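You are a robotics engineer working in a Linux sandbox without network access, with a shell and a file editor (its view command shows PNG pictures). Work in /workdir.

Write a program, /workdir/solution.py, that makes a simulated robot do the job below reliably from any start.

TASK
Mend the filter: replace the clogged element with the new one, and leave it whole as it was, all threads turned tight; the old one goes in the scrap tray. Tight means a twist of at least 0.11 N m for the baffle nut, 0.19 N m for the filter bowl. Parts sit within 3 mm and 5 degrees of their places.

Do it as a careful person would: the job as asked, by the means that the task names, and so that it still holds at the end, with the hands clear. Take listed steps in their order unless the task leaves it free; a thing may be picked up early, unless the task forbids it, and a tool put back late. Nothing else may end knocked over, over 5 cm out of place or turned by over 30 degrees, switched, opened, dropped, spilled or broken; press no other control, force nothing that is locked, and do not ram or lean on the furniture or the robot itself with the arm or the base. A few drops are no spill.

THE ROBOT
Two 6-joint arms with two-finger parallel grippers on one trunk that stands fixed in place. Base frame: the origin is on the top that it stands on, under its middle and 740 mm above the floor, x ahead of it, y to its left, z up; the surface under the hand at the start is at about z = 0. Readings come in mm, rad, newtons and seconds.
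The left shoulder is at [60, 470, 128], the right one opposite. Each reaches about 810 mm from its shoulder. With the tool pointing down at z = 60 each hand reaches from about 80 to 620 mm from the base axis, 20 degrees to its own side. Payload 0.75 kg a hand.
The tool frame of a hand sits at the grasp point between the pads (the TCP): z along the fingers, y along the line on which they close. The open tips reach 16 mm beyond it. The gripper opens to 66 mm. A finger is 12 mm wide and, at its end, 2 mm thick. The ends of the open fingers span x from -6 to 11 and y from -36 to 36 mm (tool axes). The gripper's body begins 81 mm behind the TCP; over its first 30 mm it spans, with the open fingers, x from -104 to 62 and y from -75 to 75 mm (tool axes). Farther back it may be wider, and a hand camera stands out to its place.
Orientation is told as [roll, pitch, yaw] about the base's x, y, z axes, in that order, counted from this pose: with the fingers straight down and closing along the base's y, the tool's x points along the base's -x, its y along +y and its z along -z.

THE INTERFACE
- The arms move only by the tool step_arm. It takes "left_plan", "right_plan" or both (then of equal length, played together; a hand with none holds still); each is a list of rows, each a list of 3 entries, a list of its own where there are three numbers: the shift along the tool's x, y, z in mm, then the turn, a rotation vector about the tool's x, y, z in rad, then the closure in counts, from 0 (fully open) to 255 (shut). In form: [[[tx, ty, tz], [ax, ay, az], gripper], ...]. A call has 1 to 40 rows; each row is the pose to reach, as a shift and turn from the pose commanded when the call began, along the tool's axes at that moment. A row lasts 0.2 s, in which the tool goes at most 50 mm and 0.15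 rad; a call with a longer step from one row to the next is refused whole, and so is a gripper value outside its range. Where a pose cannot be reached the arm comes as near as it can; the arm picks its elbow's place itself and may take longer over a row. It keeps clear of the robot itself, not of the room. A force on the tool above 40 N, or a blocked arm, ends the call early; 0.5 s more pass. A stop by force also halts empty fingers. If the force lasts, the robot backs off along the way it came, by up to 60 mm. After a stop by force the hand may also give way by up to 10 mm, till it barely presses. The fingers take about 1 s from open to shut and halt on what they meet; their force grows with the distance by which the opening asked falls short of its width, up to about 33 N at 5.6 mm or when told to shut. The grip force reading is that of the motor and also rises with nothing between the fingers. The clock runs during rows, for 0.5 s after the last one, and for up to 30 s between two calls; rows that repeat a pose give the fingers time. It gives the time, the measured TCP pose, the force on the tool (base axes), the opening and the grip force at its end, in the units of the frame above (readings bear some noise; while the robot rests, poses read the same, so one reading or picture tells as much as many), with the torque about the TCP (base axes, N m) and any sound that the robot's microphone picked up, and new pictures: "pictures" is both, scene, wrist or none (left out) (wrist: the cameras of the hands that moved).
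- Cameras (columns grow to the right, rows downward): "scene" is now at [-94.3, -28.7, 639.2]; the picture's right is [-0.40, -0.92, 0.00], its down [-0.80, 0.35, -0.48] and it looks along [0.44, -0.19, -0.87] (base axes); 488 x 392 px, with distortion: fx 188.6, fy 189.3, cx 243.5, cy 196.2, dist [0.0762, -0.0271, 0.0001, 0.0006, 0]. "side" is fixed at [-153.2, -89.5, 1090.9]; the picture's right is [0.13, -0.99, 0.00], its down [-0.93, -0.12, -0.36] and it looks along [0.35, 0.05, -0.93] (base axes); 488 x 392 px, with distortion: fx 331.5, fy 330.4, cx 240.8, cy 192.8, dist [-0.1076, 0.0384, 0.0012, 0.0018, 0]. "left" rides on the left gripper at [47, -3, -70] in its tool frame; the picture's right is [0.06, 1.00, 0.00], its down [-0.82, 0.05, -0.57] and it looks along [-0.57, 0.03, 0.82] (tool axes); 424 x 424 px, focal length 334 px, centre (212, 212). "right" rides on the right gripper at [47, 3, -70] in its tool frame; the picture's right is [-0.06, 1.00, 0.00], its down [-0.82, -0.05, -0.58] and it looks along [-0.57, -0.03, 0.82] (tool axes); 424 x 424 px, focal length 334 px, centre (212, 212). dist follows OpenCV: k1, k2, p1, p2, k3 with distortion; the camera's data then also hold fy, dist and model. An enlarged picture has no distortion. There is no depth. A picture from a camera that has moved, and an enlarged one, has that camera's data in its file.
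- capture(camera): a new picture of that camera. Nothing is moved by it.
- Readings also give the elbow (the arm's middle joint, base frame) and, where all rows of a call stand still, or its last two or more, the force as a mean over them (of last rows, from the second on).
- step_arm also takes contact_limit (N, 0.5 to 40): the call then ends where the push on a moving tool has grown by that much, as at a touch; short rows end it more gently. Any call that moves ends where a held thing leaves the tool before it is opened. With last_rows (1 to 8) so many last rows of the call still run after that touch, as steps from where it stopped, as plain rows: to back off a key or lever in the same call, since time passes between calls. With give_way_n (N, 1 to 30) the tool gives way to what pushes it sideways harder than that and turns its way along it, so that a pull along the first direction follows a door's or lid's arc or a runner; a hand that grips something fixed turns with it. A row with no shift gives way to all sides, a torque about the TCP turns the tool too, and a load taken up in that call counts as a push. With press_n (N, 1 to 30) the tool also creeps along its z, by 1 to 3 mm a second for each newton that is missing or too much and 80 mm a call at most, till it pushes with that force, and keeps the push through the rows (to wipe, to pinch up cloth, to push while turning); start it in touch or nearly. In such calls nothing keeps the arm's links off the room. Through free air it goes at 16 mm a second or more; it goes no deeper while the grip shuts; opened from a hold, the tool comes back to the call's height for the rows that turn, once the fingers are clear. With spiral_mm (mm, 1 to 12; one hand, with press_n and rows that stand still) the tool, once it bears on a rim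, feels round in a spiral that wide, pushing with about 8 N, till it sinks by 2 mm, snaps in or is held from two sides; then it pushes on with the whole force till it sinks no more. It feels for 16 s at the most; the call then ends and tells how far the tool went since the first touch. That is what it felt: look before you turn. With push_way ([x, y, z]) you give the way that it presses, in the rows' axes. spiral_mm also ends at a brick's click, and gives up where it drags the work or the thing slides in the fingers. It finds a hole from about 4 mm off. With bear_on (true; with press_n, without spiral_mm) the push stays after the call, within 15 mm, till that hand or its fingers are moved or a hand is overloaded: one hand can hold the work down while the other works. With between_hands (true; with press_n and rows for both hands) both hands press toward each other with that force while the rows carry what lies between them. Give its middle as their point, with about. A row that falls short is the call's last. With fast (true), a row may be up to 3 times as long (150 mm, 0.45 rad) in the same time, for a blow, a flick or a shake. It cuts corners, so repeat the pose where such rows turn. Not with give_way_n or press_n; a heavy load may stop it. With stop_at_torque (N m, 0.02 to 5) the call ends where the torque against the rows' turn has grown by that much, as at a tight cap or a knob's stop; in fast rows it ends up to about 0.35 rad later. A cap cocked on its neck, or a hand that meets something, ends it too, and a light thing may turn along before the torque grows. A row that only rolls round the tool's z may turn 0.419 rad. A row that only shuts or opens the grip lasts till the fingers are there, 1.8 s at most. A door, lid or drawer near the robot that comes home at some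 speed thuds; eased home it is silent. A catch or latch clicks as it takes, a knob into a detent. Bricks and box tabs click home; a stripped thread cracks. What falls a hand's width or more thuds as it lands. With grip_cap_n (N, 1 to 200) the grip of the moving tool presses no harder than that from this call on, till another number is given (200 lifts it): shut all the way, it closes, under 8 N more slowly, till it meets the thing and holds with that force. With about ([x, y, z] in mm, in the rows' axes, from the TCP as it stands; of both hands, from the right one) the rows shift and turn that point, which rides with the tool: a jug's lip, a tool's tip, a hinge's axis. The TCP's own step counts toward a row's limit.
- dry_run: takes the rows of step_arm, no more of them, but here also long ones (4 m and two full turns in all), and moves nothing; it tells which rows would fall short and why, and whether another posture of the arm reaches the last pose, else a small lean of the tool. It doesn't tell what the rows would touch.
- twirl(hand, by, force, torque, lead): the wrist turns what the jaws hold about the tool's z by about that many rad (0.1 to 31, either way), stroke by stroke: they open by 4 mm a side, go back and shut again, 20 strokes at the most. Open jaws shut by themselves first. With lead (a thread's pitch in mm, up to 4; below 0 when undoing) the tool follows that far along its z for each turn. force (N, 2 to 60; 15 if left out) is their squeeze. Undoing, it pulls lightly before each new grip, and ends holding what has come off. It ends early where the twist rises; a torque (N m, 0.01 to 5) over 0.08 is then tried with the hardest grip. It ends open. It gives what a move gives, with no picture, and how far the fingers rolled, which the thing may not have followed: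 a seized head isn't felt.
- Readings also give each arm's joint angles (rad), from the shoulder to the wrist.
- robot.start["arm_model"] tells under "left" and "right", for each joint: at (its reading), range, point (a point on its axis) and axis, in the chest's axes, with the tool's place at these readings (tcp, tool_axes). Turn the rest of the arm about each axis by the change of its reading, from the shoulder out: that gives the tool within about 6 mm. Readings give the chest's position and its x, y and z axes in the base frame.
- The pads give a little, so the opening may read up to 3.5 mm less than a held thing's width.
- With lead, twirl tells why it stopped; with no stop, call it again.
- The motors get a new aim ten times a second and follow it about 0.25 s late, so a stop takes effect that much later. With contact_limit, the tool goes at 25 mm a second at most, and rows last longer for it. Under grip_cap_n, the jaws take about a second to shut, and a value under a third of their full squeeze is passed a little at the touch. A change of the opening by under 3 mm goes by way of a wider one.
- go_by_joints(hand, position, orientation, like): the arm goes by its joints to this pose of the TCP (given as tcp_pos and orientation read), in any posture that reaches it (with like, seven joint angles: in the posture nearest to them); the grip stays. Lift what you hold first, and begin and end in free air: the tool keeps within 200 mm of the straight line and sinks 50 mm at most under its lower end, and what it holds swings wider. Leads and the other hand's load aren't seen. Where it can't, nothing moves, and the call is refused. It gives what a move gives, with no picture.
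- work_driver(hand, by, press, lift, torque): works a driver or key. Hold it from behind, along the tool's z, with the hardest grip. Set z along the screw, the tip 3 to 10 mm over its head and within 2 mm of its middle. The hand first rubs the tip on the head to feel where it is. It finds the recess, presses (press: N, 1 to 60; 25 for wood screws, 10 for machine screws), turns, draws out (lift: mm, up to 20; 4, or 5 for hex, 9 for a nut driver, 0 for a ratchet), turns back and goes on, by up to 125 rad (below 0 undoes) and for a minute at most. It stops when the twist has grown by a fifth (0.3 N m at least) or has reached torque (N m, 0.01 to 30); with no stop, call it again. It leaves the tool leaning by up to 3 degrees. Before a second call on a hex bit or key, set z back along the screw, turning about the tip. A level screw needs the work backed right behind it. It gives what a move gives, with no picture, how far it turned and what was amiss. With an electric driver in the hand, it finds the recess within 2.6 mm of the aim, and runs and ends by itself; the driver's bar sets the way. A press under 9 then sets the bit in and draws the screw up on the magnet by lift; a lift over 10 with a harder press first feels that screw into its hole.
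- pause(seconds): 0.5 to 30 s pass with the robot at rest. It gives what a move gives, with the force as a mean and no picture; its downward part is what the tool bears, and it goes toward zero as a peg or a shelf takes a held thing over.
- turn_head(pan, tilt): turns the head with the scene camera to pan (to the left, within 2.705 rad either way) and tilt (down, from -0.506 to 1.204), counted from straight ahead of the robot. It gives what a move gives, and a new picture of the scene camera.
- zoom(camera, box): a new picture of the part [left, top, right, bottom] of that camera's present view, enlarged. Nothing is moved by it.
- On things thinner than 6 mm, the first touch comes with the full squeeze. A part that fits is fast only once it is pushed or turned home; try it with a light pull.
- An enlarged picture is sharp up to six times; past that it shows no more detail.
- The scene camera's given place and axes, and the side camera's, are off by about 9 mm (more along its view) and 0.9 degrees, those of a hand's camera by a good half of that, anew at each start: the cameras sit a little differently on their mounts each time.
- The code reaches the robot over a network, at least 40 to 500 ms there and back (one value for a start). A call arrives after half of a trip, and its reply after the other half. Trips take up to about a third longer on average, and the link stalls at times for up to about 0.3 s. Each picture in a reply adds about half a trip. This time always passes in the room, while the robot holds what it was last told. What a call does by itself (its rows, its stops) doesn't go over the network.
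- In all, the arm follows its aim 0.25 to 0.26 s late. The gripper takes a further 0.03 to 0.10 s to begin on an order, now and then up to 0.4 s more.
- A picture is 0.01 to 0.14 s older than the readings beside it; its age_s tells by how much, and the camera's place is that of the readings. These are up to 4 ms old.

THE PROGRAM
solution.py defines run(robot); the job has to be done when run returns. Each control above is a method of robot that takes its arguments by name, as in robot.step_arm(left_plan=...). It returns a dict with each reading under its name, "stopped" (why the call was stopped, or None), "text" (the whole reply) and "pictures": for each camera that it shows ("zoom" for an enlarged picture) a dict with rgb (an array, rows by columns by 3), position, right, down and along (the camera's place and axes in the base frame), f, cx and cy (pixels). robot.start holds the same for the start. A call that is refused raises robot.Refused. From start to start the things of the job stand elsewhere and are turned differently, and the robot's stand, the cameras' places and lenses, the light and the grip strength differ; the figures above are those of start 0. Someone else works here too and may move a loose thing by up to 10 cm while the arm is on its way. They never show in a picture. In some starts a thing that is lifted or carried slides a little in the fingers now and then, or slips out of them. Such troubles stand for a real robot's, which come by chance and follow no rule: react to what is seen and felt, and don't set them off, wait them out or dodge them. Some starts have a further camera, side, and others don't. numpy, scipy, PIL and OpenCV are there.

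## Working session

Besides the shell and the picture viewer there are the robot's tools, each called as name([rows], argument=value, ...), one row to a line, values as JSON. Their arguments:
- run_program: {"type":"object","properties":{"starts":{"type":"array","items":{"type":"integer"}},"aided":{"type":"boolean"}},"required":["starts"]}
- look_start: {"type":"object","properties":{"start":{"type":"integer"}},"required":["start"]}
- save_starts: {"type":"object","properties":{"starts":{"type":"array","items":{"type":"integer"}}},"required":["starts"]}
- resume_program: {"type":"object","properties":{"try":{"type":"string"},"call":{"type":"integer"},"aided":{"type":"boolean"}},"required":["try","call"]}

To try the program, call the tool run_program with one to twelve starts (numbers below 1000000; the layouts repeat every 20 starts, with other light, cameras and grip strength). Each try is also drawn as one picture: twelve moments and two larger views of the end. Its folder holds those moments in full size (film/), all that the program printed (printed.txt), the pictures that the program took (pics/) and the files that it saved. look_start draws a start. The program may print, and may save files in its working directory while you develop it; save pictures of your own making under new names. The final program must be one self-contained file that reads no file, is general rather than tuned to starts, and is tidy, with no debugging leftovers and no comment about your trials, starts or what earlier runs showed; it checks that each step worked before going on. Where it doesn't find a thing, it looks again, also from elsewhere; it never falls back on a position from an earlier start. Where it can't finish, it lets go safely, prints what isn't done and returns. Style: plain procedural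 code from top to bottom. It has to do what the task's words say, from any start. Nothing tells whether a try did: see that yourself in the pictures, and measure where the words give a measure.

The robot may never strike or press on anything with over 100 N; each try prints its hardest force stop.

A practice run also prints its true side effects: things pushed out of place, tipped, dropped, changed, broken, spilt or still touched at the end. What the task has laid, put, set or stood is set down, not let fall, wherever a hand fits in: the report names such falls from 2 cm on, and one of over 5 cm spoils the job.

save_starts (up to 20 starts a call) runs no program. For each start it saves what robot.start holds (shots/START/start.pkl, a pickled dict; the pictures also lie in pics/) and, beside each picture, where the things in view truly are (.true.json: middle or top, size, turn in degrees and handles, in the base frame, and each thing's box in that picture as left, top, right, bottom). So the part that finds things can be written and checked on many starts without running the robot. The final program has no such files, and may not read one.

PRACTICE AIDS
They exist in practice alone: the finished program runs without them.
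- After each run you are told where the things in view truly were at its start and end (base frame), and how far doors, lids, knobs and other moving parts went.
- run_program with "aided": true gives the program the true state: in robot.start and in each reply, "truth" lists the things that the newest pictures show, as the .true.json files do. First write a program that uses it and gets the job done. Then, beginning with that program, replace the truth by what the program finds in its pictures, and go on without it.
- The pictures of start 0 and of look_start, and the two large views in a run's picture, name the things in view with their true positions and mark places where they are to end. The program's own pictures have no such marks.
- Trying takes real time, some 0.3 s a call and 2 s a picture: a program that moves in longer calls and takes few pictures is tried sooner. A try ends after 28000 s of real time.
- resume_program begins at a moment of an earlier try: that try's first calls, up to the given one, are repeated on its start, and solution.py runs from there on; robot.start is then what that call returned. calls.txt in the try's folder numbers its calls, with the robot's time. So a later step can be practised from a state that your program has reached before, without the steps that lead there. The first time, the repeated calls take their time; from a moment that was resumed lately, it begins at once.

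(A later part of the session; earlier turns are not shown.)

```bash
cd /workdir && sed -n 420,900p solution.py
```

```text
    return np.clip((a - c) / (2 * (a - 2 * b + c) - 1e-9), -1, 1)


def find_screws(cam, middle, yaws, slack):
    """The plate's corner screws that a picture shows, as {index: place}."""
    scale, half = 2.5, 2 * (42 + slack // 2)
    match = ring_match(plan_view(cam, middle, half, SCREWS[0, 2], scale)[:, :, 2], 1.6, 4.1, scale)
    near = cv2.dilate(np.clip(match, 0.3, 1), np.ones((7, 7)))
    centre, k = int(half * scale), int(slack * scale)
    best, pattern = 0, None
    for size in np.arange(0.92, 1.09, 0.02):
        for yaw in yaws:
            cells = np.round((SCREWS @ turn(yaw * UP).T)[:, :2] * size * scale).astype(int) + centre
            total = sum(near[i - k:i + k + 1, j - k:j + k + 1] for i, j in cells)
            if total.max() > best:
                best, pattern = total.max(), cells + np.unravel_index(total.argmax(), total.shape) - k
    found = {}
    for n, cell in enumerate(pattern):
        window = match[cell[0] - 5:cell[0] + 6, cell[1] - 5:cell[1] + 6]
        i, j = cell - 5 + np.unravel_index(window.argmax(), window.shape)
        fine = np.array([i + summit(*match[i - 1:i + 2, j]), j + summit(*match[i, j - 1:j + 2])])
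        p = np.r_[middle[:2] + (fine - centre) / scale, SCREWS[0, 2]]
        if match[i, j] > 0.55 and in_view(cam, p):
            found[n] = p
    return found


def find_knob(cam):
    """The middle of the bowl's brass knob in a close picture, if it shows near where it should."""
    red, green, blue = cam['rgb'].astype(np.float32).transpose(2, 0, 1)
    brass = np.uint8((np.minimum(red, 1.3 * green) - blue) / (red + 15) > 0.3)
    brass = cv2.morphologyEx(brass, cv2.MORPH_OPEN, cv2.getStructuringElement(cv2.MORPH_ELLIPSE, (15, 15)))
    middles = cv2.connectedComponentsWithStats(brass)[3][1:]
    off = length(middles - project(cam, table['filter'] + KNOB))
    return middles[off.argmin()] if len(off) and off.min() < 55 else None


def find_fingertips(pictures):
    """The four corners of the fingertips: the fingers are what stays dark in all pictures."""
    brightest = np.max([cv2.GaussianBlur(p['rgb'].max(2), (0, 0), 0.6) for p in pictures], 0).astype(np.float32)
    corners = []
    for inward, left in ((1, 0), (-1, 212)):
        half = cv2.resize(brightest[80:260, left:left + 212], None, fx=4, fy=4, interpolation=cv2.INTER_CUBIC)
        dark = half < (np.percentile(half, 8) + np.percentile(half, 60)) / 2
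        _, labels, stats, _ = cv2.connectedComponentsWithStats(np.uint8(dark))
        v, u = np.nonzero(labels == 1 + np.argmax(stats[1:, cv2.CC_STAT_AREA]))
        for du, dv in ((0.7 * inward, -0.7), (inward, 0.12)):
            along = u * du + v * dv
            tip = along > along.max() - 1.5
            corners.append([u[tip].mean() / 4 - 0.375 + left, v[tip].mean() / 4 - 0.375 + 80])
    return np.array(corners)


def calibration_errors(cal, hand, views, fingertips):
    errors = [cal / CALIBRATION_SPREAD]
    for cam, q, points, pixels in views:
        marks = table['filter'] + points @ turn((table['yaw'] + cal[15]) * UP).T
        blur = np.where(points[:, 2:] > SCREWS[0, 2], 1.0, 0.4)
        errors.append(((project(hand_camera(hand, cam, q, cal), marks).T - pixels) / blur).ravel())
    if fingertips is not None:
        side = reading(hand, 'opening') / 2 + 0.25
        corners = [[x, y, 16] for y in (-side, side) for x in (8.6, -1.3)]
        errors.append((project(placed(views[0][0], *camera_mount(hand, cal)), corners).T - fingertips).ravel() / 0.5)
    return np.concatenate(errors)


def calibrate(hand):
    """Look at the closed filter from nine sides, and fit the arm's joint offsets and its camera's mount."""
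    arm, middle, views = arms[hand], table['filter'], []
    arm['cal'] = np.zeros(16)
    ahead = heading(hand, middle)
    least_lean = np.arcsin(np.clip((reach(hand, middle) - 490) / 350, 0, 0.6))
    for yaw, lean, off, z in ((0, 0, 60, 205), (-1.1, 0, 30, 195), (-2.1, 0, 25, 190), (0, 0, 25, 185),
                              (1.1, 0, 25, 190), (2.1, 0, 25, 190), (1.2, 0.45, 30, 185), (0, 0.5, 60, 175),
                              (0.3, 0, 20, 180)):
        back = turn(flat(ahead - np.pi / 2) * max(lean, least_lean))
        p = middle + 40 * UP + back @ ((z - 40) * UP - off * flat(ahead + yaw))
        (move if views else travel)(hand, at_height(p, z), back @ down(ahead + yaw))
        cam = hand_view(hand)
        screws = find_screws(cam, middle, table['yaw'] + np.arange(-0.2, 0.21, 0.02), 20 if views else 60)
        points, pixels = [SCREWS[k] for k in screws], [project(cam, s) for s in screws.values()]
        knob = find_knob(cam) if views else None
        if knob is not None:
            points, pixels = points + [KNOB], pixels + [knob]
        views.append((cam, arm['q'], np.reshape(points, (-1, 3)), np.reshape(pixels, (-1, 2))))
        fingertips = find_fingertips([view[0] for view in views]) if len(views) > 3 else None
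        for loss in ('soft_l1', 'cauchy'):
            fit = least_squares(calibration_errors, arm['cal'], x_scale=CALIBRATION_SPREAD, loss=loss, f_scale=3,
                                args=(hand, views, fingertips))
            arm['cal'] = fit.x
    agree = np.abs(fit.fun[len(CALIBRATION_SPREAD):]) < 3
    if agree.sum() < 36 or agree.mean() < 0.8:
        arm['cal'] = np.zeros(16)
        raise Mishap(f'the {hand} camera did not see the base plate well')


# ---------------------------------------------------------------- finding parts by their outlines

def edge_maps(cam):
    """How clear an edge each pixel lies on (0 to 1), for twelve directions of the edge."""
    if 'edges' not in cam:
        image = cv2.GaussianBlur(np.log(cam['rgb'].astype(np.float32) + 30), (0, 0), 1.0)
        du, dv = cv2.Sobel(image, -1, 1, 0) / 8, cv2.Sobel(image, -1, 0, 1) / 8
        maps = []
        for c, s, _ in map(flat, np.arange(12) * np.pi / 12):
            across = np.maximum(length(dv * c - du * s) - 1.5 * length(du * c + dv * s), 0)
            maps.append(across / (across + 0.04))
        cam['edges'] = np.float32(maps)
    return cam['edges']


def outline(cam, part, foot, axis):
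    """Points on the edges of a part that the camera sees, and the direction of the edge at each (0 to 11)."""
    tubes = PARTS[part]['tubes']
    side = unit(np.cross(axis, cam['position'] - foot))
    front = np.cross(side, axis)
    points, tangents = [], []
    for inner, outer, low, high in tubes:
        for radius, z in ((r, z) for r in (inner, outer) if r and inner < outer for z in (low, high)):
            angles = np.linspace(0, 2 * np.pi, int(24 + 2 * radius), endpoint=False)[:, None]
            out = np.cos(angles) * front + np.sin(angles) * side
            points.append(foot + z * axis + radius * out)
            tangents.append(np.cross(axis, out))
        graze = np.arccos(min(1, outer / max((cam['position'] - foot) @ front, 1)))
        seen_length = (high - low) * length(np.cross(axis, unit(cam['position'] - foot)))
        heights = np.linspace(low, high, int(seen_length / 1.2))[:, None]
        for angle in (-graze, graze):
            points.append(foot + heights * axis + outer * (np.cos(angle) * front + np.sin(angle) * side))
            tangents.append(axis + 0 * heights)
    points, tangents = np.vstack(points), np.vstack(tangents)
    rays = points - foot + np.arange(0, 50, 0.5)[:, None, None] * unit(cam['position'] - points)
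    z, r = rays @ axis, np.hypot(rays @ front, rays @ side)
    hidden = np.any([(r > a + 0.05) & (r < b - 0.05) & (z > c - 0.01) & (z < d + 0.01) for a, b, c, d in tubes], (0, 1))
    points, tangents = points[~hidden], tangents[~hidden]
    du, dv = project(cam, points + 0.1 * tangents) - project(cam, points)
    return points, np.round(np.arctan2(dv, du) * 12 / np.pi) % 12


def fit_part(cam, part, foot, axis, freedoms, hopeless=0):
    """Fit a part's outline near a guess; gives the match (0 to 1), the foot and the axis.

    Each freedom is the farthest shift (3 numbers) and turn about the grip (3 numbers) to try either way.
    """
    maps, freedoms = edge_maps(cam), np.array(freedoms, float)
    pixel = length(foot - cam['position']) / cam['f']
    spans = (length(freedoms[:, :3]) + 0.6 * PARTS[part]['height'] * length(freedoms[:, 3:])) / pixel
    freedoms = freedoms / spans[:, None]
    for stride in (1.5, 0.6, 0.25, 0.1):
        points, directions = outline(cam, part, foot, axis)
        every = 1 + len(points) // 110 if stride > 1 else 1
        points, directions = points[::every], directions[::every]
        counts = np.ceil(spans / stride) if stride > 1 else [4] * len(spans)
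        grid = np.meshgrid(*[np.arange(-n, n + 1) * stride for n in counts])
        twists = np.stack(grid, -1).reshape(-1, len(spans)) @ freedoms
        pivot = foot + PARTS[part]['grip'] * axis
        scores = []
        for some in np.array_split(twists, len(twists) // 2000 + 1):
            turns = Rotation.from_rotvec(-some[:, 3:]).as_matrix()
            u, v = project(cam, (points - pivot) @ turns + (pivot + some[:, None, :3]))
            scores.append(map_coordinates(maps, [directions + 0 * u, v, u], order=int(stride < 1), cval=0.2).mean(1))
        scores = np.concatenate(scores)
        best = twists[scores.argmax()]
        axis = turn(best[3:]) @ axis
        foot = pivot + best[:3] - PARTS[part]['grip'] * axis
        if scores.max() < hopeless:
            break
    return scores.max(), foot, axis


def shifts(*vectors):
    return [[*v, 0, 0, 0] for v in vectors]


def sideways(span):
    return shifts([span, 0, 0], [0, span, 0])


def swivel(span, about=UP):
    return [[0, 0, 0, *(span * about)]]


def tilts(cam, foot, axis):
    side = unit(np.cross(axis, cam['position'] - foot))
    return swivel(0.17, side) + swivel(0.17, np.cross(axis, side))


def balanced(cam):
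    """A picture's colours as shares of the table's colour."""
    return (cam['rgb'] + np.float32(5)) / np.percentile(cam['rgb'], 65, (0, 1)).astype(np.float32)


def has_tone(cam, part, foot, axis):
    """Whether the colour at this place is that of the part."""
    (radius, z), warmth, lightness = PARTS[part]['tone']
    side = unit(np.cross(axis, cam['position'] - foot))
    u, v = project(cam, [foot + z * axis + radius * turn(a * axis) @ side for a in np.arange(0, 6.2, 0.4)])
    channels = balanced(cam).transpose(2, 0, 1)
    red, green, blue = [np.median(map_coordinates(channel, [v, u], order=1, cval=1)) for channel in channels]
    return warmth[0] < np.log(red / blue) < warmth[1] and lightness[0] < green < lightness[1] and red < 1.7 * green


# ---------------------------------------------------------------- the table

def overview():
    for hand in SIDE:
        park(hand)
    return head_view(MAP_MIDDLE, 1.7)


def close_views():
    """Pictures of the filter's surroundings by the hand cameras, from four sides."""
    for hand, yaw in product(SIDE, (0.9, -0.9)):
        ahead, out = heading(hand, table['filter']), min(reach(hand, table['filter']) - 60, 460)
        travel(hand, at_height(shoulder(hand), 240) + out * flat(ahead), down(ahead + yaw))
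        yield hand_view(hand)


def on_map(cam, image, z):
    return plan_view(dict(cam, rgb=np.float32(image)), MAP_MIDDLE, MAP_HALF, z, 1 / CELL)


def blobs(mask, least):
    """The places on the map of each patch of a mask that has at least this area."""
    count, labels = cv2.connectedComponents(np.uint8(mask))
    patches = [MAP[labels == n] for n in range(1, count)]
    return [patch for patch in patches if len(patch) * CELL ** 2 >= least]


def find_filter(cam):
    """The place and yaw of the filter, if it shows: a blue block on a plate with four bright screws."""
    red, _, blue = balanced(cam).transpose(2, 0, 1)
    for ratio in (1.27, 1.15, 1.5):
        patches = blobs(on_map(cam, (blue > ratio * red) & (blue > 0.15), 40) > 0.5, 200)
        for guess in sorted((patch.mean(0) for patch in patches), key=length)[:4]:
            screws = find_screws(head_view(guess, 6), guess, np.arange(-np.pi / 2, np.pi / 2, 0.025), 44)
            if len(screws) < 3:
                continue
            seen, drawn = (np.array(p) @ [1, 1j, 0] for p in (list(screws.values()), SCREWS[list(screws)]))
            scale, middle = np.polyfit(drawn, seen, 1)
            if abs(abs(scale) - 1) < 0.08 and np.abs(middle + scale * drawn - seen).max() < 2.5:
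                return np.array([middle.real, middle.imag, 0.0]), np.angle(scale)
    return None


def redness(cam):
    red, green, blue = np.float32(cam['rgb']).transpose(2, 0, 1)
    return (red > 1.55 * green + 5) & (green < 1.4 * blue) & (red > 35)


def find_tray(first_view):
    """The middle of the red tray, and the direction of its long side."""
    for cam in chain([first_view], close_views()):
        patches = blobs(on_map(cam, redness(cam), 20) > 0.5, 6000)
        if patches:
            middle, size, degrees = cv2.minAreaRect(np.float32(max(patches, key=len)[:, :2]))
            return at_height(middle, 0), np.radians(degrees + 90 * (size[0] < size[1]))
    raise Mishap('the scrap tray is not in view')


def box(middle, yaw, size):
    corners = np.array([[a, b, c] for a in (-1, 1) for b in (-1, 1) for c in (0, 1)]) * size
    return at_height(middle, 0) + corners @ turn(yaw * UP).T


def column(bottom, top, radius):
    return np.array([end + radius * flat(a) for end in (bottom, top) for a in np.arange(0, 6.2, 0.52)])


def middle_of(part, foot, axis):
    return foot + PARTS[part]['height'] / 2 * axis


def known_bodies(but=None):
    """The corners of all that is known to stand on the table."""
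    base = np.mean([arm['cal'][12:15] for arm in arms.values()], 0)
    bodies = [box(table['filter'], table['yaw'], size) for size in FILTER_BOXES]
    tray = box(*table['tray'], TRAY_BOX)
    bodies += [tray[::2] + TRAY_FLOOR * UP, tray[:4], tray[4:], tray[[0, 1, 4, 5]], tray[[2, 3, 6, 7]]]
    bodies += [column(base + bottom, base + top, radius) for bottom, top, radius in TRUNK]
    for part, pose in table['parts'].items():
        if pose and part != but:
            bodies.append(column(pose[0], pose[0] + PARTS[part]['height'] * pose[1], PARTS[part]['radius']))
    return bodies


def paint(image, points, value):
    cv2.fillConvexPoly(image, cv2.convexHull(np.int32(np.round(points))), value)


def map_cells(points):
    return (points - MAP[0, 0])[:, 1::-1] / CELL


def map_table():
    """Look over the table for the tray and for all else that is not bare top."""
    cam = overview()
    table['tray'] = find_tray(cam)
    known, clutter = np.zeros(cam['rgb'].shape[:2], np.uint8), np.zeros(MAP.shape[:2], np.uint8)
    for body in known_bodies():
        paint(known, project(cam, body).T, 1)
    marks = (edge_maps(cam).max(0) > 0.45) & (cv2.dilate(known, np.ones((11, 11))) == 0)
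    marks = on_map(cam, cv2.morphologyEx(np.uint8(marks), cv2.MORPH_CLOSE, np.ones((7, 7))), 0) > 0.3
    table['seen'] = (on_map(cam, np.ones(known.shape), 0) > 0.9) & (np.abs(MAP[..., 0] - 230) < 290)
    for patch in blobs(marks & table['seen'], 250):
        paint(clutter, map_cells(patch), 1)
    table['clutter'] = 3 * CELL * distance_transform_edt(clutter)


def survey():
    """Turn the head until it sees the filter, and note the parts that are in it."""
    for hand in SIDE:
        park(hand)
    for pan, tilt in ((0.0, 1.1), (0.3, 1.0), (-0.3, 1.2)):
        table['head'] = link['robot'].turn_head(pan=pan, tilt=tilt)['pictures']['scene']
        found = find_filter(overview())
        if found:
            break
    else:
        raise Mishap('the filter is not in view')
    table['filter'], table['yaw'] = found
    table['parts'] = {part: (at_height(table['filter'], PARTS[part]['home']), UP) for part in (BOWL, NUT, OLD)}
    table['parts'][NEW], table['misses'], table['failed grasps'] = None, [], []


def floor_at(p):
    """The height of the plate, the tray's floor or the table under a place."""
    floors = (table['filter'], table['yaw'], FILTER_BOXES[0], PLATE_TOP), (*table['tray'], TRAY_BOX, TRAY_FLOOR)
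    for middle, yaw, size, z in floors:
        if (np.abs((p - middle) @ turn(yaw * UP))[:2] < size[:2]).all():
            return z
    return 0


def resting_ways(part, fallen):
    """The foot's height, the axis and the further freedoms of each way in which a part may stand or lie."""
    if not fallen:
        return [(0, UP, [])]
    return [(z, np.cos(tilt) * UP + np.sin(tilt) * flat(a), swivel(0.26) if tilt < 3 else [])
            for tilt, z in PARTS[part]['fallen'] for a in np.arange(0, 6.2 if tilt < 3 else 0.1, np.pi / 6)]


def novelty(points):
    """How much the head camera's view of these points has changed since its first look, from 0 to 1."""
    u, v = project(table['head'], points)
    return map_coordinates(table['change'], [v, u], order=1)


def note_changes():
    cam = link['robot'].capture(camera='scene')['pictures']['scene']
    change = np.log((balanced(cam) + 0.2) / (balanced(table['head']) + 0.2))
    change = cv2.blur(np.abs(cv2.blur(change, (2, 2))).max(2), (3, 3))
    table['change'] = np.clip((change - 0.04) / 0.08, 0, 1)


def examine(cam, part, foot, axis, freedoms):
    """A list with the match, foot and axis of the part, if it shows near a guess.

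    Old misses there count against it, and so does an unchanged view, unless the part may never have been moved.
    """
    least = PARTS[part]['match'] + 0.03
    match, foot, axis = fit_part(cam, part, foot, axis, freedoms, least)
    doubt = 0.1 * sum(name == part and length(foot - place) < 20 for name, place in table['misses'])
    doubt += 0.06 if part == NEW and axis[2] > 0.7 else 0.3 * (1 - novelty(outline(cam, part, foot, axis)[0]).mean())
    if match - doubt > least - 0.06 and abs(axis[2]) < 0.7:
        match, foot, axis = fit_part(cam, part, foot, axis, sideways(4) + tilts(cam, foot, axis))
    return [(match - doubt, foot, axis)] if match - doubt > least and has_tone(cam, part, foot, axis) else []


def scan(cam, part, area, fallen):
    """The matches of a part in a picture, for one piece after another of an area of the map."""
    half = PARTS[part]['height'] / 2
    edges = np.argwhere(edge_maps(cam).max(0) > 0.4)[:, ::-1]
    for p in MAP[::14, ::14][area[::14, ::14]]:
        near = length(edges - project(cam, p + 15 * UP)) < 45 * cam['f'] / length(p - cam['position'])
        if not in_view(cam, p) or near.sum() < 30:
            continue
        finds = []
        for floor in {floor_at(p + 35 * flat(a)) for a in range(6)}:
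            for z, axis, freedoms in resting_ways(part, fallen):
                for find in examine(cam, part, at_height(p - half * axis, floor + z), axis, sideways(30) + freedoms):
                    middle = at_height(middle_of(part, *find[1:]), 0)
                    if floor_at(middle) == floor and length(middle - table['filter']) > 40:
                        finds.append(find)
        yield finds


def around(area, margin):
    return cv2.dilate(np.uint8(area), np.ones((2 * margin // CELL + 1,) * 2)) > 0


def sightings(part):
    """Lists of a part's matches, the likeliest places first: by the head camera, then by the hand cameras."""
    middle, changed = table['filter'], around(novelty(MAP + 14 * UP) > 0.9, 28)
    strange = around(table['clutter'] > 0, 28) | ~table['seen']
    reachable = (np.minimum(reach('left', MAP), reach('right', MAP)) > 85) & (length(MAP - MAP_MIDDLE) < 540)
    bare = table['seen'] & (table['clutter'] < 130)
    tiles, views = [(x, y, 0) for x in range(-40, 681, 240) for y in range(-480, 481, 240)], {}
    for area, fallen in ((bare | changed, False), (changed & strange, True), (changed & ~strange, True)):
        for tile in sorted(tiles, key=lambda p: length(p - middle)):
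            wanted = area & reachable & (np.abs(MAP - tile + 1).max(-1) < 120)
            if wanted[::14, ::14].any():
                if tile not in views:
                    views[tile] = head_view(tile, 3.5)
                yield from scan(views[tile], part, wanted, fallen)
        if not fallen:
            seated = at_height(middle, PARTS[part]['start'])
            yield examine(head_view(middle, 4), part, seated, UP, sideways(5) + shifts(7 * UP))
    for cam in close_views():
        yield from scan(cam, part, bare & (length(MAP - middle) < 200), False)
        yield from scan(cam, part, length(MAP - middle - [70, 0, 0]) < 60, True)


def search(part):
    """Find a part, standing or fallen."""
    map_table()
    note_changes()
    finds = []
    for more in sightings(part):
        finds = sorted(finds + more, key=lambda find: -find[0])
        if finds and finds[0][0] > PARTS[part]['match'] + SURE:
            break
    if not finds:
        raise Mishap(f'the {part} is not in view')
    table['parts'][part] = finds[0][1:]
    map_table()


def heights(but):
    """How high things stand at each place of the map."""
    top = table['clutter'].copy()
    if table['parts'].get(but):
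        size = PARTS[but]['height'] / 2 + 30
        top[(length(MAP - at_height(middle_of(but, *table['parts'][but]), 0)) < size) & (top < 1.5 * size)] = 0
    for body in sorted(known_bodies(but), key=lambda corners: corners[:, 2].max()):
        paint(top, map_cells(body), body[:, 2].max())
    return top


def free_spot(hand, part):
    """A place on the bare table, near the filter, with room for the hand; for scrap, one that both hands reach."""
    room = CELL * distance_transform_edt(heights(part) == 0)
    cost = np.maximum(105 - room, 0) + 0.1 * length(MAP - table['filter'])
    cost += 1000 * ((np.abs(reach(hand, MAP) - 375) > 125) | (CELL * distance_transform_edt(table['seen']) < 45))
    if part == OLD:
        cost += sum(np.maximum(reach(either, MAP) - 570, 0) for either in SIDE) + 1000 * (room < 35)
    return MAP[np.unravel_index(cost.argmin(), cost.shape)]


# ---------------------------------------------------------------- choosing how to hold the hand

def free_space(part):
    """The distance to the nearest thing other than this part, in cells over the map."""
    return CELL * distance_transform_edt(np.arange(0.5, 300, CELL) > heights(part)[..., None])


def hand_balls(opening):
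    """The hand as balls: x, y, z in the tool's axes, radius, and the room that each should have."""
    fingers = [(3, s * (opening / 2 + r - 3), z, r, 10) for s in (-1, 1)
               for z, r in ((11, 5), (0, 6), (-14, 8), (-32, 11), (-56, 15))]
    rail = [(0, y, -98, 20, 25) for y in (-58, -30, 0, 30, 58)]
    body = [(52, 0, -78, 16, 25), (-45, 0, -105, 25, 25), (-82, 0, -112, 29, 25), (0, 0, -150, 40, 25)]
    return np.array(fingers + rail + body)


def pose_cost(space, hand, p, R, balls):
    """0 for a pose with room and within easy reach, about 1 where the hand would graze something, more beyond."""
    q = joints_for(hand, p, R)
    wrist = p - HAND_LENGTH * R[:, 2]
    middles = np.vstack([p + balls[:, :3] @ R.T, wrist - np.outer([0, 50, 100, 150], flat(q[0]))])
    radii, wanted = np.vstack([balls[:, 3:], [(35, 25)] * 4]).T
    room = map_coordinates(space, ((middles - MAP[0, 0]) / CELL).T, order=1, mode='nearest')
    crowding = np.maximum(1 - (np.minimum(room, middles[:, 2] + 5) - radii) / wanted, 0) ** 2
    stretch = max(0, length(wrist - arms[hand]['cal'][12:15] - shoulder(hand)) - 580) / 25
    strained = not 0.25 < q[4] < 2.15 or abs(q[5]) > 2.9 or q[2] > 2.9
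    return 0.75 * crowding.max() + 0.25 * crowding.sum() + stretch ** 2 + 10 * strained


def best_bow(hand, p, R):
    """How to bend the way to a pose, sideways or upward, so that the hand and its load have room all along."""
    part, balls = arms[hand]['part'], hand_balls(WIDE_OPEN)
    if part:
```

```bash
cd /workdir && sed -n 900,1332p solution.py
```

```text
    if part:
        balls = np.vstack([balls, (*arms[hand]['foot'], PARTS[part]['radius'], 20)])
    space, side = free_space(part), unit(np.cross(UP, p - tool(hand)[0]))
    bows = [across * side + up * UP for across in (0, -50, 50, -110, 110) for up in (0, 50, 110)]
    costs = [length(bow) / 50 + sum(pose_cost(space, hand, *pose, balls) for pose in route(hand, p, R, 30, bow))
             for bow in bows]
    return bows[np.argmin(costs)]


def visit_cost(space, hand, p, R, part):
    """The cost of holding a part at a pose, coming and going included."""
    way = [p + share * (CLEAR - p[2]) * d for share in (0, 0.25, 0.6, 1) for d in ways_up(R)]
    return max(pose_cost(space, hand, w, R, hand_balls(PARTS[part]['width'] + 16)) for w in way)


def best_yaw(space, hand, p, lean, part):
    """The cost and the yaw of the best way to hold a part with the TCP at a place."""
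    ahead = heading(hand, p)
    return min((visit_cost(space, hand, p, down(ahead + off, lean), part) + 0.03 * abs(off), ahead + off)
               for off in np.arange(-2.4, 2.41, 0.3))


def grasp_pose(part, foot, axis, yaw, lean, roll, hold):
    """The tool pose for taking a part at hold mm from its foot. Over a lying part the hand may roll to a side."""
    if axis[2] > 0.7:
        return foot + hold * axis, down(yaw, lean)
    if axis[2] > -0.7:
        yaw += (np.arctan2(axis[1], axis[0]) - yaw + np.pi / 2) % np.pi - np.pi / 2
    R = turn(roll * flat(yaw)) @ down(yaw, lean)
    return foot + hold * axis - R @ [3.6, 0, max(25 - PARTS[part]['width'] / 2, 16 * abs(roll))], R


def standing_grasps(space, hand, part, target):
    """The cost, yaw, lean, roll and hold of each way to take a standing part and to set it on the target."""
    foot, hold = table['parts'][part][0], PARTS[part]['grip']
    for lean in (0, 0.2, 0.4, 0.6, -0.2):
        cost, yaw = best_yaw(space, hand, foot + hold * UP, lean, part)
        if target is not None:
            cost += best_yaw(space, hand, target + hold * UP, lean, part)[0] + reach(hand, target) / 5000
        yield cost + 0.4 * abs(lean), yaw, lean, 0, hold


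def fallen_grasps(space, hand, part, target):
    """The same for a fallen part. A leaning hand can stand it up; scrap may stay on its side."""
    (foot, axis), holds = table['parts'][part], PARTS[part]['holds']
    if axis[2] > -0.7:
        ways = [(np.arctan2(-axis[1], -axis[0]), roll, hold) for roll in (0, -0.3, 0.3) for hold in holds]
    else:
        ways = [(yaw, 0, 0) for yaw in np.arange(0, 6.2, 0.52)]
    onward = best_yaw(space, hand, target + 25 * UP, 0, part)[0] if part == OLD else 0
    for yaw, roll, hold in ways:
        for lean in (0.01, -0.01) if 0 < hold < 10 else (0.7, 0.55, -0.55, 0.01, -0.01):
            grasp = yaw + np.pi * (lean < 0), lean, roll, hold
            cost = visit_cost(space, hand, *grasp_pose(part, foot, axis, *grasp), part)
            cost += abs(roll) + abs(hold - holds[0]) / 50 + (onward + abs(lean) if part == OLD else 0.7 - abs(lean))
            yield cost, *grasp


def choose_grasp(part, target):
    """The hand, yaw, lean, roll and hold for taking a part, unlike those that have failed at this place."""
    space, middle = free_space(part), middle_of(part, *table['parts'][part])
    grasps = standing_grasps if table['parts'][part][1][2] > 0.7 else fallen_grasps
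    failed = [choice for place, choice in table['failed grasps'] if length(place - middle) < 20]
    options = []
    for hand in SIDE:
        for cost, *grasp in grasps(space, hand, part, target):
            likeness = sum(new == old for choice in failed for new, old in zip((hand, *grasp), choice))
            options.append((cost + 0.6 * likeness, hand, *grasp))
    return min(options)[1:]


def stroke_yaws(hand, part):
    """The two yaws between which the hand has most room to turn a part on the filter."""
    space, balls, ahead = free_space(part), hand_balls(WIDE_OPEN), heading(hand, table['filter'])
    p = at_height(table['filter'], PARTS[part]['home'] + PARTS[part]['grip'])
    options = []
    for middle in ahead + np.array([-1.2, 0, 1.2]):
        costs = [pose_cost(space, hand, p, down(middle + off), balls) for off in np.linspace(-1.4, 1.4, 9)]
        options.append((np.mean(costs) + 0.02 * np.cos(middle), middle))
    return min(options)[1] + np.array([-STROKE, STROKE]) / 2


# ---------------------------------------------------------------- handling parts

def holder(part):
    return next((hand for hand in SIDE if arms[hand]['part'] == part), None)


def on_filter(part):
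    return table['parts'][part] is not None and table['parts'][part][0][2] > 40


def in_tray(part):
    pose = table['parts'][part]
    return pose is not None and floor_at(middle_of(part, *pose)) == TRAY_FLOOR


def turning_hand():
    return min(SIDE, key=lambda hand: reach(hand, table['filter']) - 0.05 * reach(hand, table['tray'][0]))


def look_at(hand, part, freedoms):
    """See where a part is now, near the place where it was. Gives its foot and axis."""
    cam, (foot, axis), least = hand_view(hand), table['parts'][part], PARTS[part]['match']
    match, *pose = fit_part(cam, part, foot, axis, freedoms)
    if not on_filter(part) and (axis[2] < 0.99 or match < least + 0.06):   # it lies, or it may lean on something
        coarse = shrunk(cam, min(1, 1.1 * length(foot - cam['position']) / cam['f']))
        match, *pose = fit_part(coarse, part, foot, axis, freedoms + tilts(cam, foot, axis))
        least += 0.06
    table['parts'][part] = pose
    if match < least:
        table['parts'][part] = None
        table['misses'].append((part, foot))
        raise Mishap(f'the {part} is no longer at {foot.round()}')
    return pose


def height_on_filter(hand, part):
    """The height of a part's foot on the filter, as the open hand around it sees it."""
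    shape = PARTS[part]
    table['parts'][part] = (at_height(table['filter'], (shape['home'] + shape['rim']) / 2), UP)
    return look_at(hand, part, shifts(0.5 * tool(hand)[1][:, 0], 2 * tool(hand)[1][:, 1], 9 * UP))[0][2]


def note_load(hand, part, foot, axis):
    """Remember how a part lies in the fingers."""
    p, R = tool(hand)
    arms[hand].update(part=part, foot=R.T @ (foot - p) * [1, 0, 1], axis=unit(R.T @ axis * [1, 0, 1]))
    table['parts'][part] = None


def look_at_load(hand):
    """See how the held part lies now, for it may have slid. Tells whether it could be made out."""
    arm, cam, (p, R) = arms[hand], hand_view(hand), tool(hand)
    part, before, seen = arm['part'], (p + R @ arm['foot'], R @ arm['axis']), False
    least = PARTS[part]['match']
    for slide, swing in ((6, 0.12), (8 + PARTS[part]['height'] / 4, 0.45)):
        freedoms = shifts(0.6 * slide * R[:, 0], slide * R[:, 2]) + swivel(swing, R[:, 1])
        match, foot, axis = fit_part(cam, part, *before, freedoms)
        if match > least:
            note_load(hand, part, foot, axis)
            seen, least = True, match + 0.04
        if match > PARTS[part]['match'] + SURE:
            break
    return seen


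def load_foot(hand):
    p, R = tool(hand)
    return p + R @ arms[hand]['foot']


def slant(hand):
    """The lean at which the hand would hold its load upright."""
    x, _, z = arms[hand]['axis']
    return np.arctan2(-x, -z)


def can_stand(hand):
    return abs(slant(hand)) < MOST_LEAN + 0.05


def must_lie(hand):
    return abs(slant(hand)) > MOST_LEAN + PARTS[arms[hand]['part']]['steady']


def load_lean(hand):
    """The lean that holds the load as upright as the table allows, or on its side if it would topple."""
    tilt = PARTS[arms[hand]['part']]['fallen'][0][0] if must_lie(hand) else 0
    return np.clip(slant(hand) - np.copysign(tilt, slant(hand)), -MOST_LEAN, MOST_LEAN)


def carrying(hand, place, yaw):
    """The tool pose at which the held part would rest on a place."""
    arm, R = arms[hand], down(yaw, load_lean(hand))
    axis, tubes = R @ arm['axis'], PARTS[arm['part']]['tubes']
    lowest = min(z * axis[2] - outer * length(axis[:2]) for _, outer, *ends in tubes for z in ends)
    return place - R @ arm['foot'] - lowest * UP, R


def let_go(hand):
    arm = arms[hand]
    table['parts'][arm['part']] = (load_foot(hand), tool(hand)[1] @ arm['axis'])
    arm['part'] = None
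    ease(hand)
    jaws(hand, reading(hand, 'opening') + 17)


def pick_up(part, target):
    """Take a loose part, looking at it again at each stage of the way. Gives the hand that holds it."""
    shape, pose = PARTS[part], table['parts'][part]
    hand, *grasp = choice = choose_grasp(part, target)
    table['failed grasps'].append((middle_of(part, *pose), choice))
    width = 2 * shape['radius'] if pose[1][2] < -0.2 else shape['width']
    p, R = grasp_pose(part, *pose, *grasp)
    foot_x = (pose[0] - p) @ R[:, 0]
    aside = foot_x * R[:, 0] if foot_x > 38 else 0 * UP   # without it the foot would be behind the hand camera
    come_near(hand, p + aside, R)
    jaws(hand, width + 16)
    p, R = grasp_pose(part, *look_at(hand, part, sideways(28)), *grasp)
    go(hand, p + aside - (max(shape['height'] - shape['grip'], 0) + 30) * R[:, 2], R, 12, within=2.5)
    pose = look_at(hand, part, sideways(7))
    go(hand, *grasp_pose(part, *pose, *grasp), 12, within=1.5)
    if not aside.any():
        pose = look_at(hand, part, sideways(4))
    jaws(hand, 0)
    if not shape['width'] - 5 < reading(hand, 'opening') < 2 * shape['radius'] + 2:
        jaws(hand, width + 16)
        raise Mishap(f'the fingers missed the {part}')
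    table['failed grasps'].clear()
    note_load(hand, part, *pose)
    return hand


def set_down(hand, place):
    """Carry the held part to a place, lower it until it bears, and let go."""
    part, lean = arms[hand]['part'], load_lean(hand)
    if must_lie(hand) and abs(lean) < 0.4 and part != OLD:
        lean = 0.7 * np.sign(arms[hand]['axis'][0])   # leave room for the grasp that will stand it up
    yaw = best_yaw(free_space(part), hand, at_height(place, carrying(hand, place, 0)[0][2]), lean, part)[1]
    travel(hand, *carrying(hand, place, yaw))
    for z, step in ((30, 15), (5, 8)):
        look_at_load(hand)
        go(hand, *carrying(hand, place + z * UP, yaw), step, within=3)
    touch_down(hand)
    let_go(hand)
    foot, axis = table['parts'][part]
    tilt, z = min([(0, 0)] + PARTS[part]['fallen'], key=lambda way: abs(way[0] - np.arccos(axis[2])))
    table['parts'][part] = (at_height(foot, place[2] + z), np.cos(tilt) * UP + np.sin(tilt) * unit(at_height(axis, 0)))
    p, R = tool(hand)
    move(hand, p - 80 * R[:, 2], R, 10, free=False)
    look_at(hand, part, sideways(20))


def seat(hand, yaw):
    """Lower the held part onto the filter until it has dropped over the stud, spigot or neck, and let go."""
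    part, middle = arms[hand]['part'], table['filter']
    shape = PARTS[part]
    travel(hand, *carrying(hand, middle, yaw))
    if not look_at_load(hand) or not can_stand(hand):
        set_down(hand, free_spot(hand, part))
        raise Mishap(f'the {part} hangs badly in the fingers')
    for z in np.arange(120, shape['rim'] + 8, -18):
        go(hand, *carrying(hand, at_height(middle, z), yaw), 6, within=2)
    for tries in range(14):
        aim = middle + 0.75 * np.sqrt(max(tries - 1, 0)) * flat(2.4 * tries)
        look_at_load(hand)
        go(hand, *carrying(hand, at_height(aim, shape['rim'] + 3), yaw), 5, within=1.5)
        centre(hand, arms[hand]['foot'], aim)
        touch_down(hand)
        seen, foot = look_at_load(hand), load_foot(hand)
        if seen and foot[2] < (shape['start'] + shape['rim']) / 2 - 0.5 and length((foot - middle)[:2]) < 4:
            return let_go(hand)
        move(hand, *carrying(hand, at_height(foot, max(foot[2], shape['rim']) + 5), yaw), 5, free=False)
    raise Mishap(f'the {part} did not drop onto its seat')


# ---------------------------------------------------------------- threads

def reach_round(hand, part, yaw):
    """Bring the open hand down round a part on the filter, unless it is there."""
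    p = at_height(table['filter'], PARTS[part]['start'] + PARTS[part]['grip'] + 3)
    if length(tool(hand)[0] - p) > 12 or tool(hand)[1][2, 2] > -0.98:
        travel(hand, p, down(yaw))
        jaws(hand, PARTS[part]['width'] + 15)
        go(hand, p + 25 * UP, down(yaw), 10, within=2)
        go(hand, p, down(yaw), 10, within=2)


def grip_on_filter(hand, part, z, yaw):
    """Take a fresh, centred grip on a threaded part whose foot is at height z."""
    shape = PARTS[part]
    for higher in (0, 2, 4):
        jaws(hand, shape['width'] + 15)
        go(hand, at_height(table['filter'], z + shape['grip'] + higher), down(yaw), 10)
        jaws(hand, 0)
        if -5 < reading(hand, 'opening') - shape['width'] < 2:
            return
    jaws(hand, shape['width'] + 15)
    raise Mishap(f'the fingers missed the {part}')


def unscrew(part):
    """Turn a part loose, stroke by stroke, until a light pull lifts it. Gives the hand that holds it."""
    hand, shape = turning_hand(), PARTS[part]
    first, last = stroke_yaws(hand, part)
    reach_round(hand, part, first)
    z = np.clip(height_on_filter(hand, part), shape['home'], shape['start'])
    gain = shape['pitch'] * STROKE / (2 * np.pi)
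    for _ in range(int(2.5 * (shape['start'] - shape['home']) / gain)):
        grip_on_filter(hand, part, z, first)
        z = min(z + gain, shape['start'])
        move(hand, at_height(table['filter'], z + shape['grip']), down(last), free=False)
        p, R = tool(hand)
        move(hand, p + 7 * UP, R, free=False)
        if tool(hand)[0][2] > p[2] + 2.5 and reading(hand, 'contact_force')[2] > -9:
            note_load(hand, part, tool(hand)[0] - shape['grip'] * UP, UP)
            return hand
        move(hand, p, R, free=False)
    jaws(hand, WIDE_OPEN)
    raise Mishap(f'the {part} does not come loose')


def tighten(hand, part):
    """Roll on in small steps; tells whether the twist rose well past what is asked."""
    tight, twists = PARTS[part]['tight'], []
    while len(twists) < 20 and max(twists, default=0) < 2 * tight + 0.05:
        nudge(hand, 5, 0.035)
        twists.append(reading(hand, 'ft_torque')[2])
    return max(twists) > 1.2 * tight + 0.06


def screw_on(part):
    """Turn a seated part down, stroke by stroke, until it is tight."""
    hand, shape, turned = turning_hand(), PARTS[part], 0
    last, first = stroke_yaws(hand, part)
    lead = shape['pitch'] / (2 * np.pi)
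    thread = (shape['start'] - shape['home']) / lead
    reach_round(hand, part, first)
    while turned < 1.6 * thread:
        grip_on_filter(hand, part, max(shape['start'] - turned * lead, shape['home']), first)
        roll = arms[hand]['q'][5]
        z = max(shape['start'] - (turned + STROKE) * lead, shape['home']) - (turned < 5)
        stopped = move(hand, at_height(table['filter'], z + shape['grip']), down(last), free=False,
                       stop_at_torque=0.06 + shape['tight'] / 2)
        turned += max(arms[hand]['q'][5] - roll, 0.5)
        if stopped or turned > thread + STROKE:
            grip_on_filter(hand, part, max(shape['start'] - turned * lead, shape['home']), first)
            if tighten(hand, part):
                return jaws(hand, shape['width'] + 15)
    jaws(hand, shape['width'] + 15)
    raise Mishap(f'the {part} does not turn tight')


# ---------------------------------------------------------------- the job

def take(part, target=None):
    """Get a part into a hand from wherever it is, standing it up first if it has fallen. Gives that hand."""
    for _ in range(5):
        hand = holder(part)
        if not hand:
            if table['parts'][part] is None:
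                search(part)
            hand = unscrew(part) if on_filter(part) and 'pitch' in PARTS[part] else pick_up(part, target)
        if part == OLD or can_stand(hand):
            return hand
        set_down(hand, free_spot(hand, part))
    raise Mishap(f'the {part} will not stand up')


def lay_aside(part):
    hand = take(part)
    set_down(hand, free_spot(hand, part))


def over_tray(hand, place):
    """Whether the hand camera sees the red tray all round a place, where the fingers do not hide it."""
    cam = hand_view(hand)
    u, v = project(cam, [place + r * flat(a) for r in (20, 32) for a in np.arange(0, 6.2, 0.2)])
    red = map_coordinates(np.uint8(redness(cam)), [v, u], order=0) > 0
    light = map_coordinates(cam['rgb'].min(2), [v, u], order=0) > 0.7 * np.percentile(cam['rgb'].min(2), 90)
    return red.mean() > 0.15 and (light & ~red).mean() < 0.08


def scrap(part):
    if not holder(part) and table['parts'][part] is None:
        search(part)
    if in_tray(part):
        return
    place = at_height(table['tray'][0], TRAY_FLOOR)
    hand = take(part, place)
    cost, yaw = best_yaw(free_space(part), hand, at_height(place, 30), load_lean(hand), part)
    if cost > 3:
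        set_down(hand, free_spot(hand, part))
        raise Mishap(f'the {hand} hand cannot reach into the scrap tray')
    come_near(hand, *carrying(hand, place, yaw))
    if not over_tray(hand, place):
        map_table()
    set_down(hand, at_height(table['tray'][0], TRAY_FLOOR))
    map_table()
    if not in_tray(part):
        raise Mishap(f'the {part} is not in the scrap tray')


def install(part):
    shape = PARTS[part]
    hand = take(part, at_height(table['filter'], shape['start']))
    p = at_height(table['filter'], shape['start'] + shape['grip'])
    seat(hand, best_yaw(free_space(part), hand, p, load_lean(hand), part)[1])
    if 'pitch' in shape:
        hand = turning_hand()
        screw_on(part)
    if height_on_filter(hand, part) > shape['home'] + 2.5:
        raise Mishap(f'the {part} does not sit right down')
    rise(hand)


def attempt(step, *arguments):
    """Do a step, trying again after a mishap unless it keeps coming back. Tells whether it got done."""
    mishaps = []
    while len(mishaps) < 12 and max(map(mishaps.count, mishaps), default=0) < 3:
        try:
            step(*arguments)
            return True
        except (Mishap, link['robot'].Refused) as mishap:
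            print(f'Mishap: {mishap}.')
            mishaps.append(str(mishap))
    return False


def withdraw(hand):
    """Set down what the hand still holds, and take it out of the way."""
    if arms[hand]['part']:
        set_down(hand, free_spot(hand, arms[hand]['part']))
    park(hand)


def run(robot):
    connect(robot)
    steps = [('find the filter', survey), ('calibrate the right arm', calibrate, 'right'),
             ('calibrate the left arm', calibrate, 'left'), ('find the tray', map_table),
             ('take the bowl off', lay_aside, BOWL), ('take the nut off', lay_aside, NUT),
             ('put the clogged element in the tray', scrap, OLD), ('fit the new element', install, NEW),
             ('screw the nut on', install, NUT), ('screw the bowl on', install, BOWL)]
    undone = [name for name, *_ in steps]
    for name, step, *arguments in steps:
        if attempt(step, *arguments):
            undone.remove(name)
        elif step is not scrap or on_filter(OLD) or holder(OLD):
            break
    for hand in SIDE:
        attempt(withdraw, hand)
    print(f"Not done: {', '.join(undone)}." if undone else 'The filter is mended.')
```

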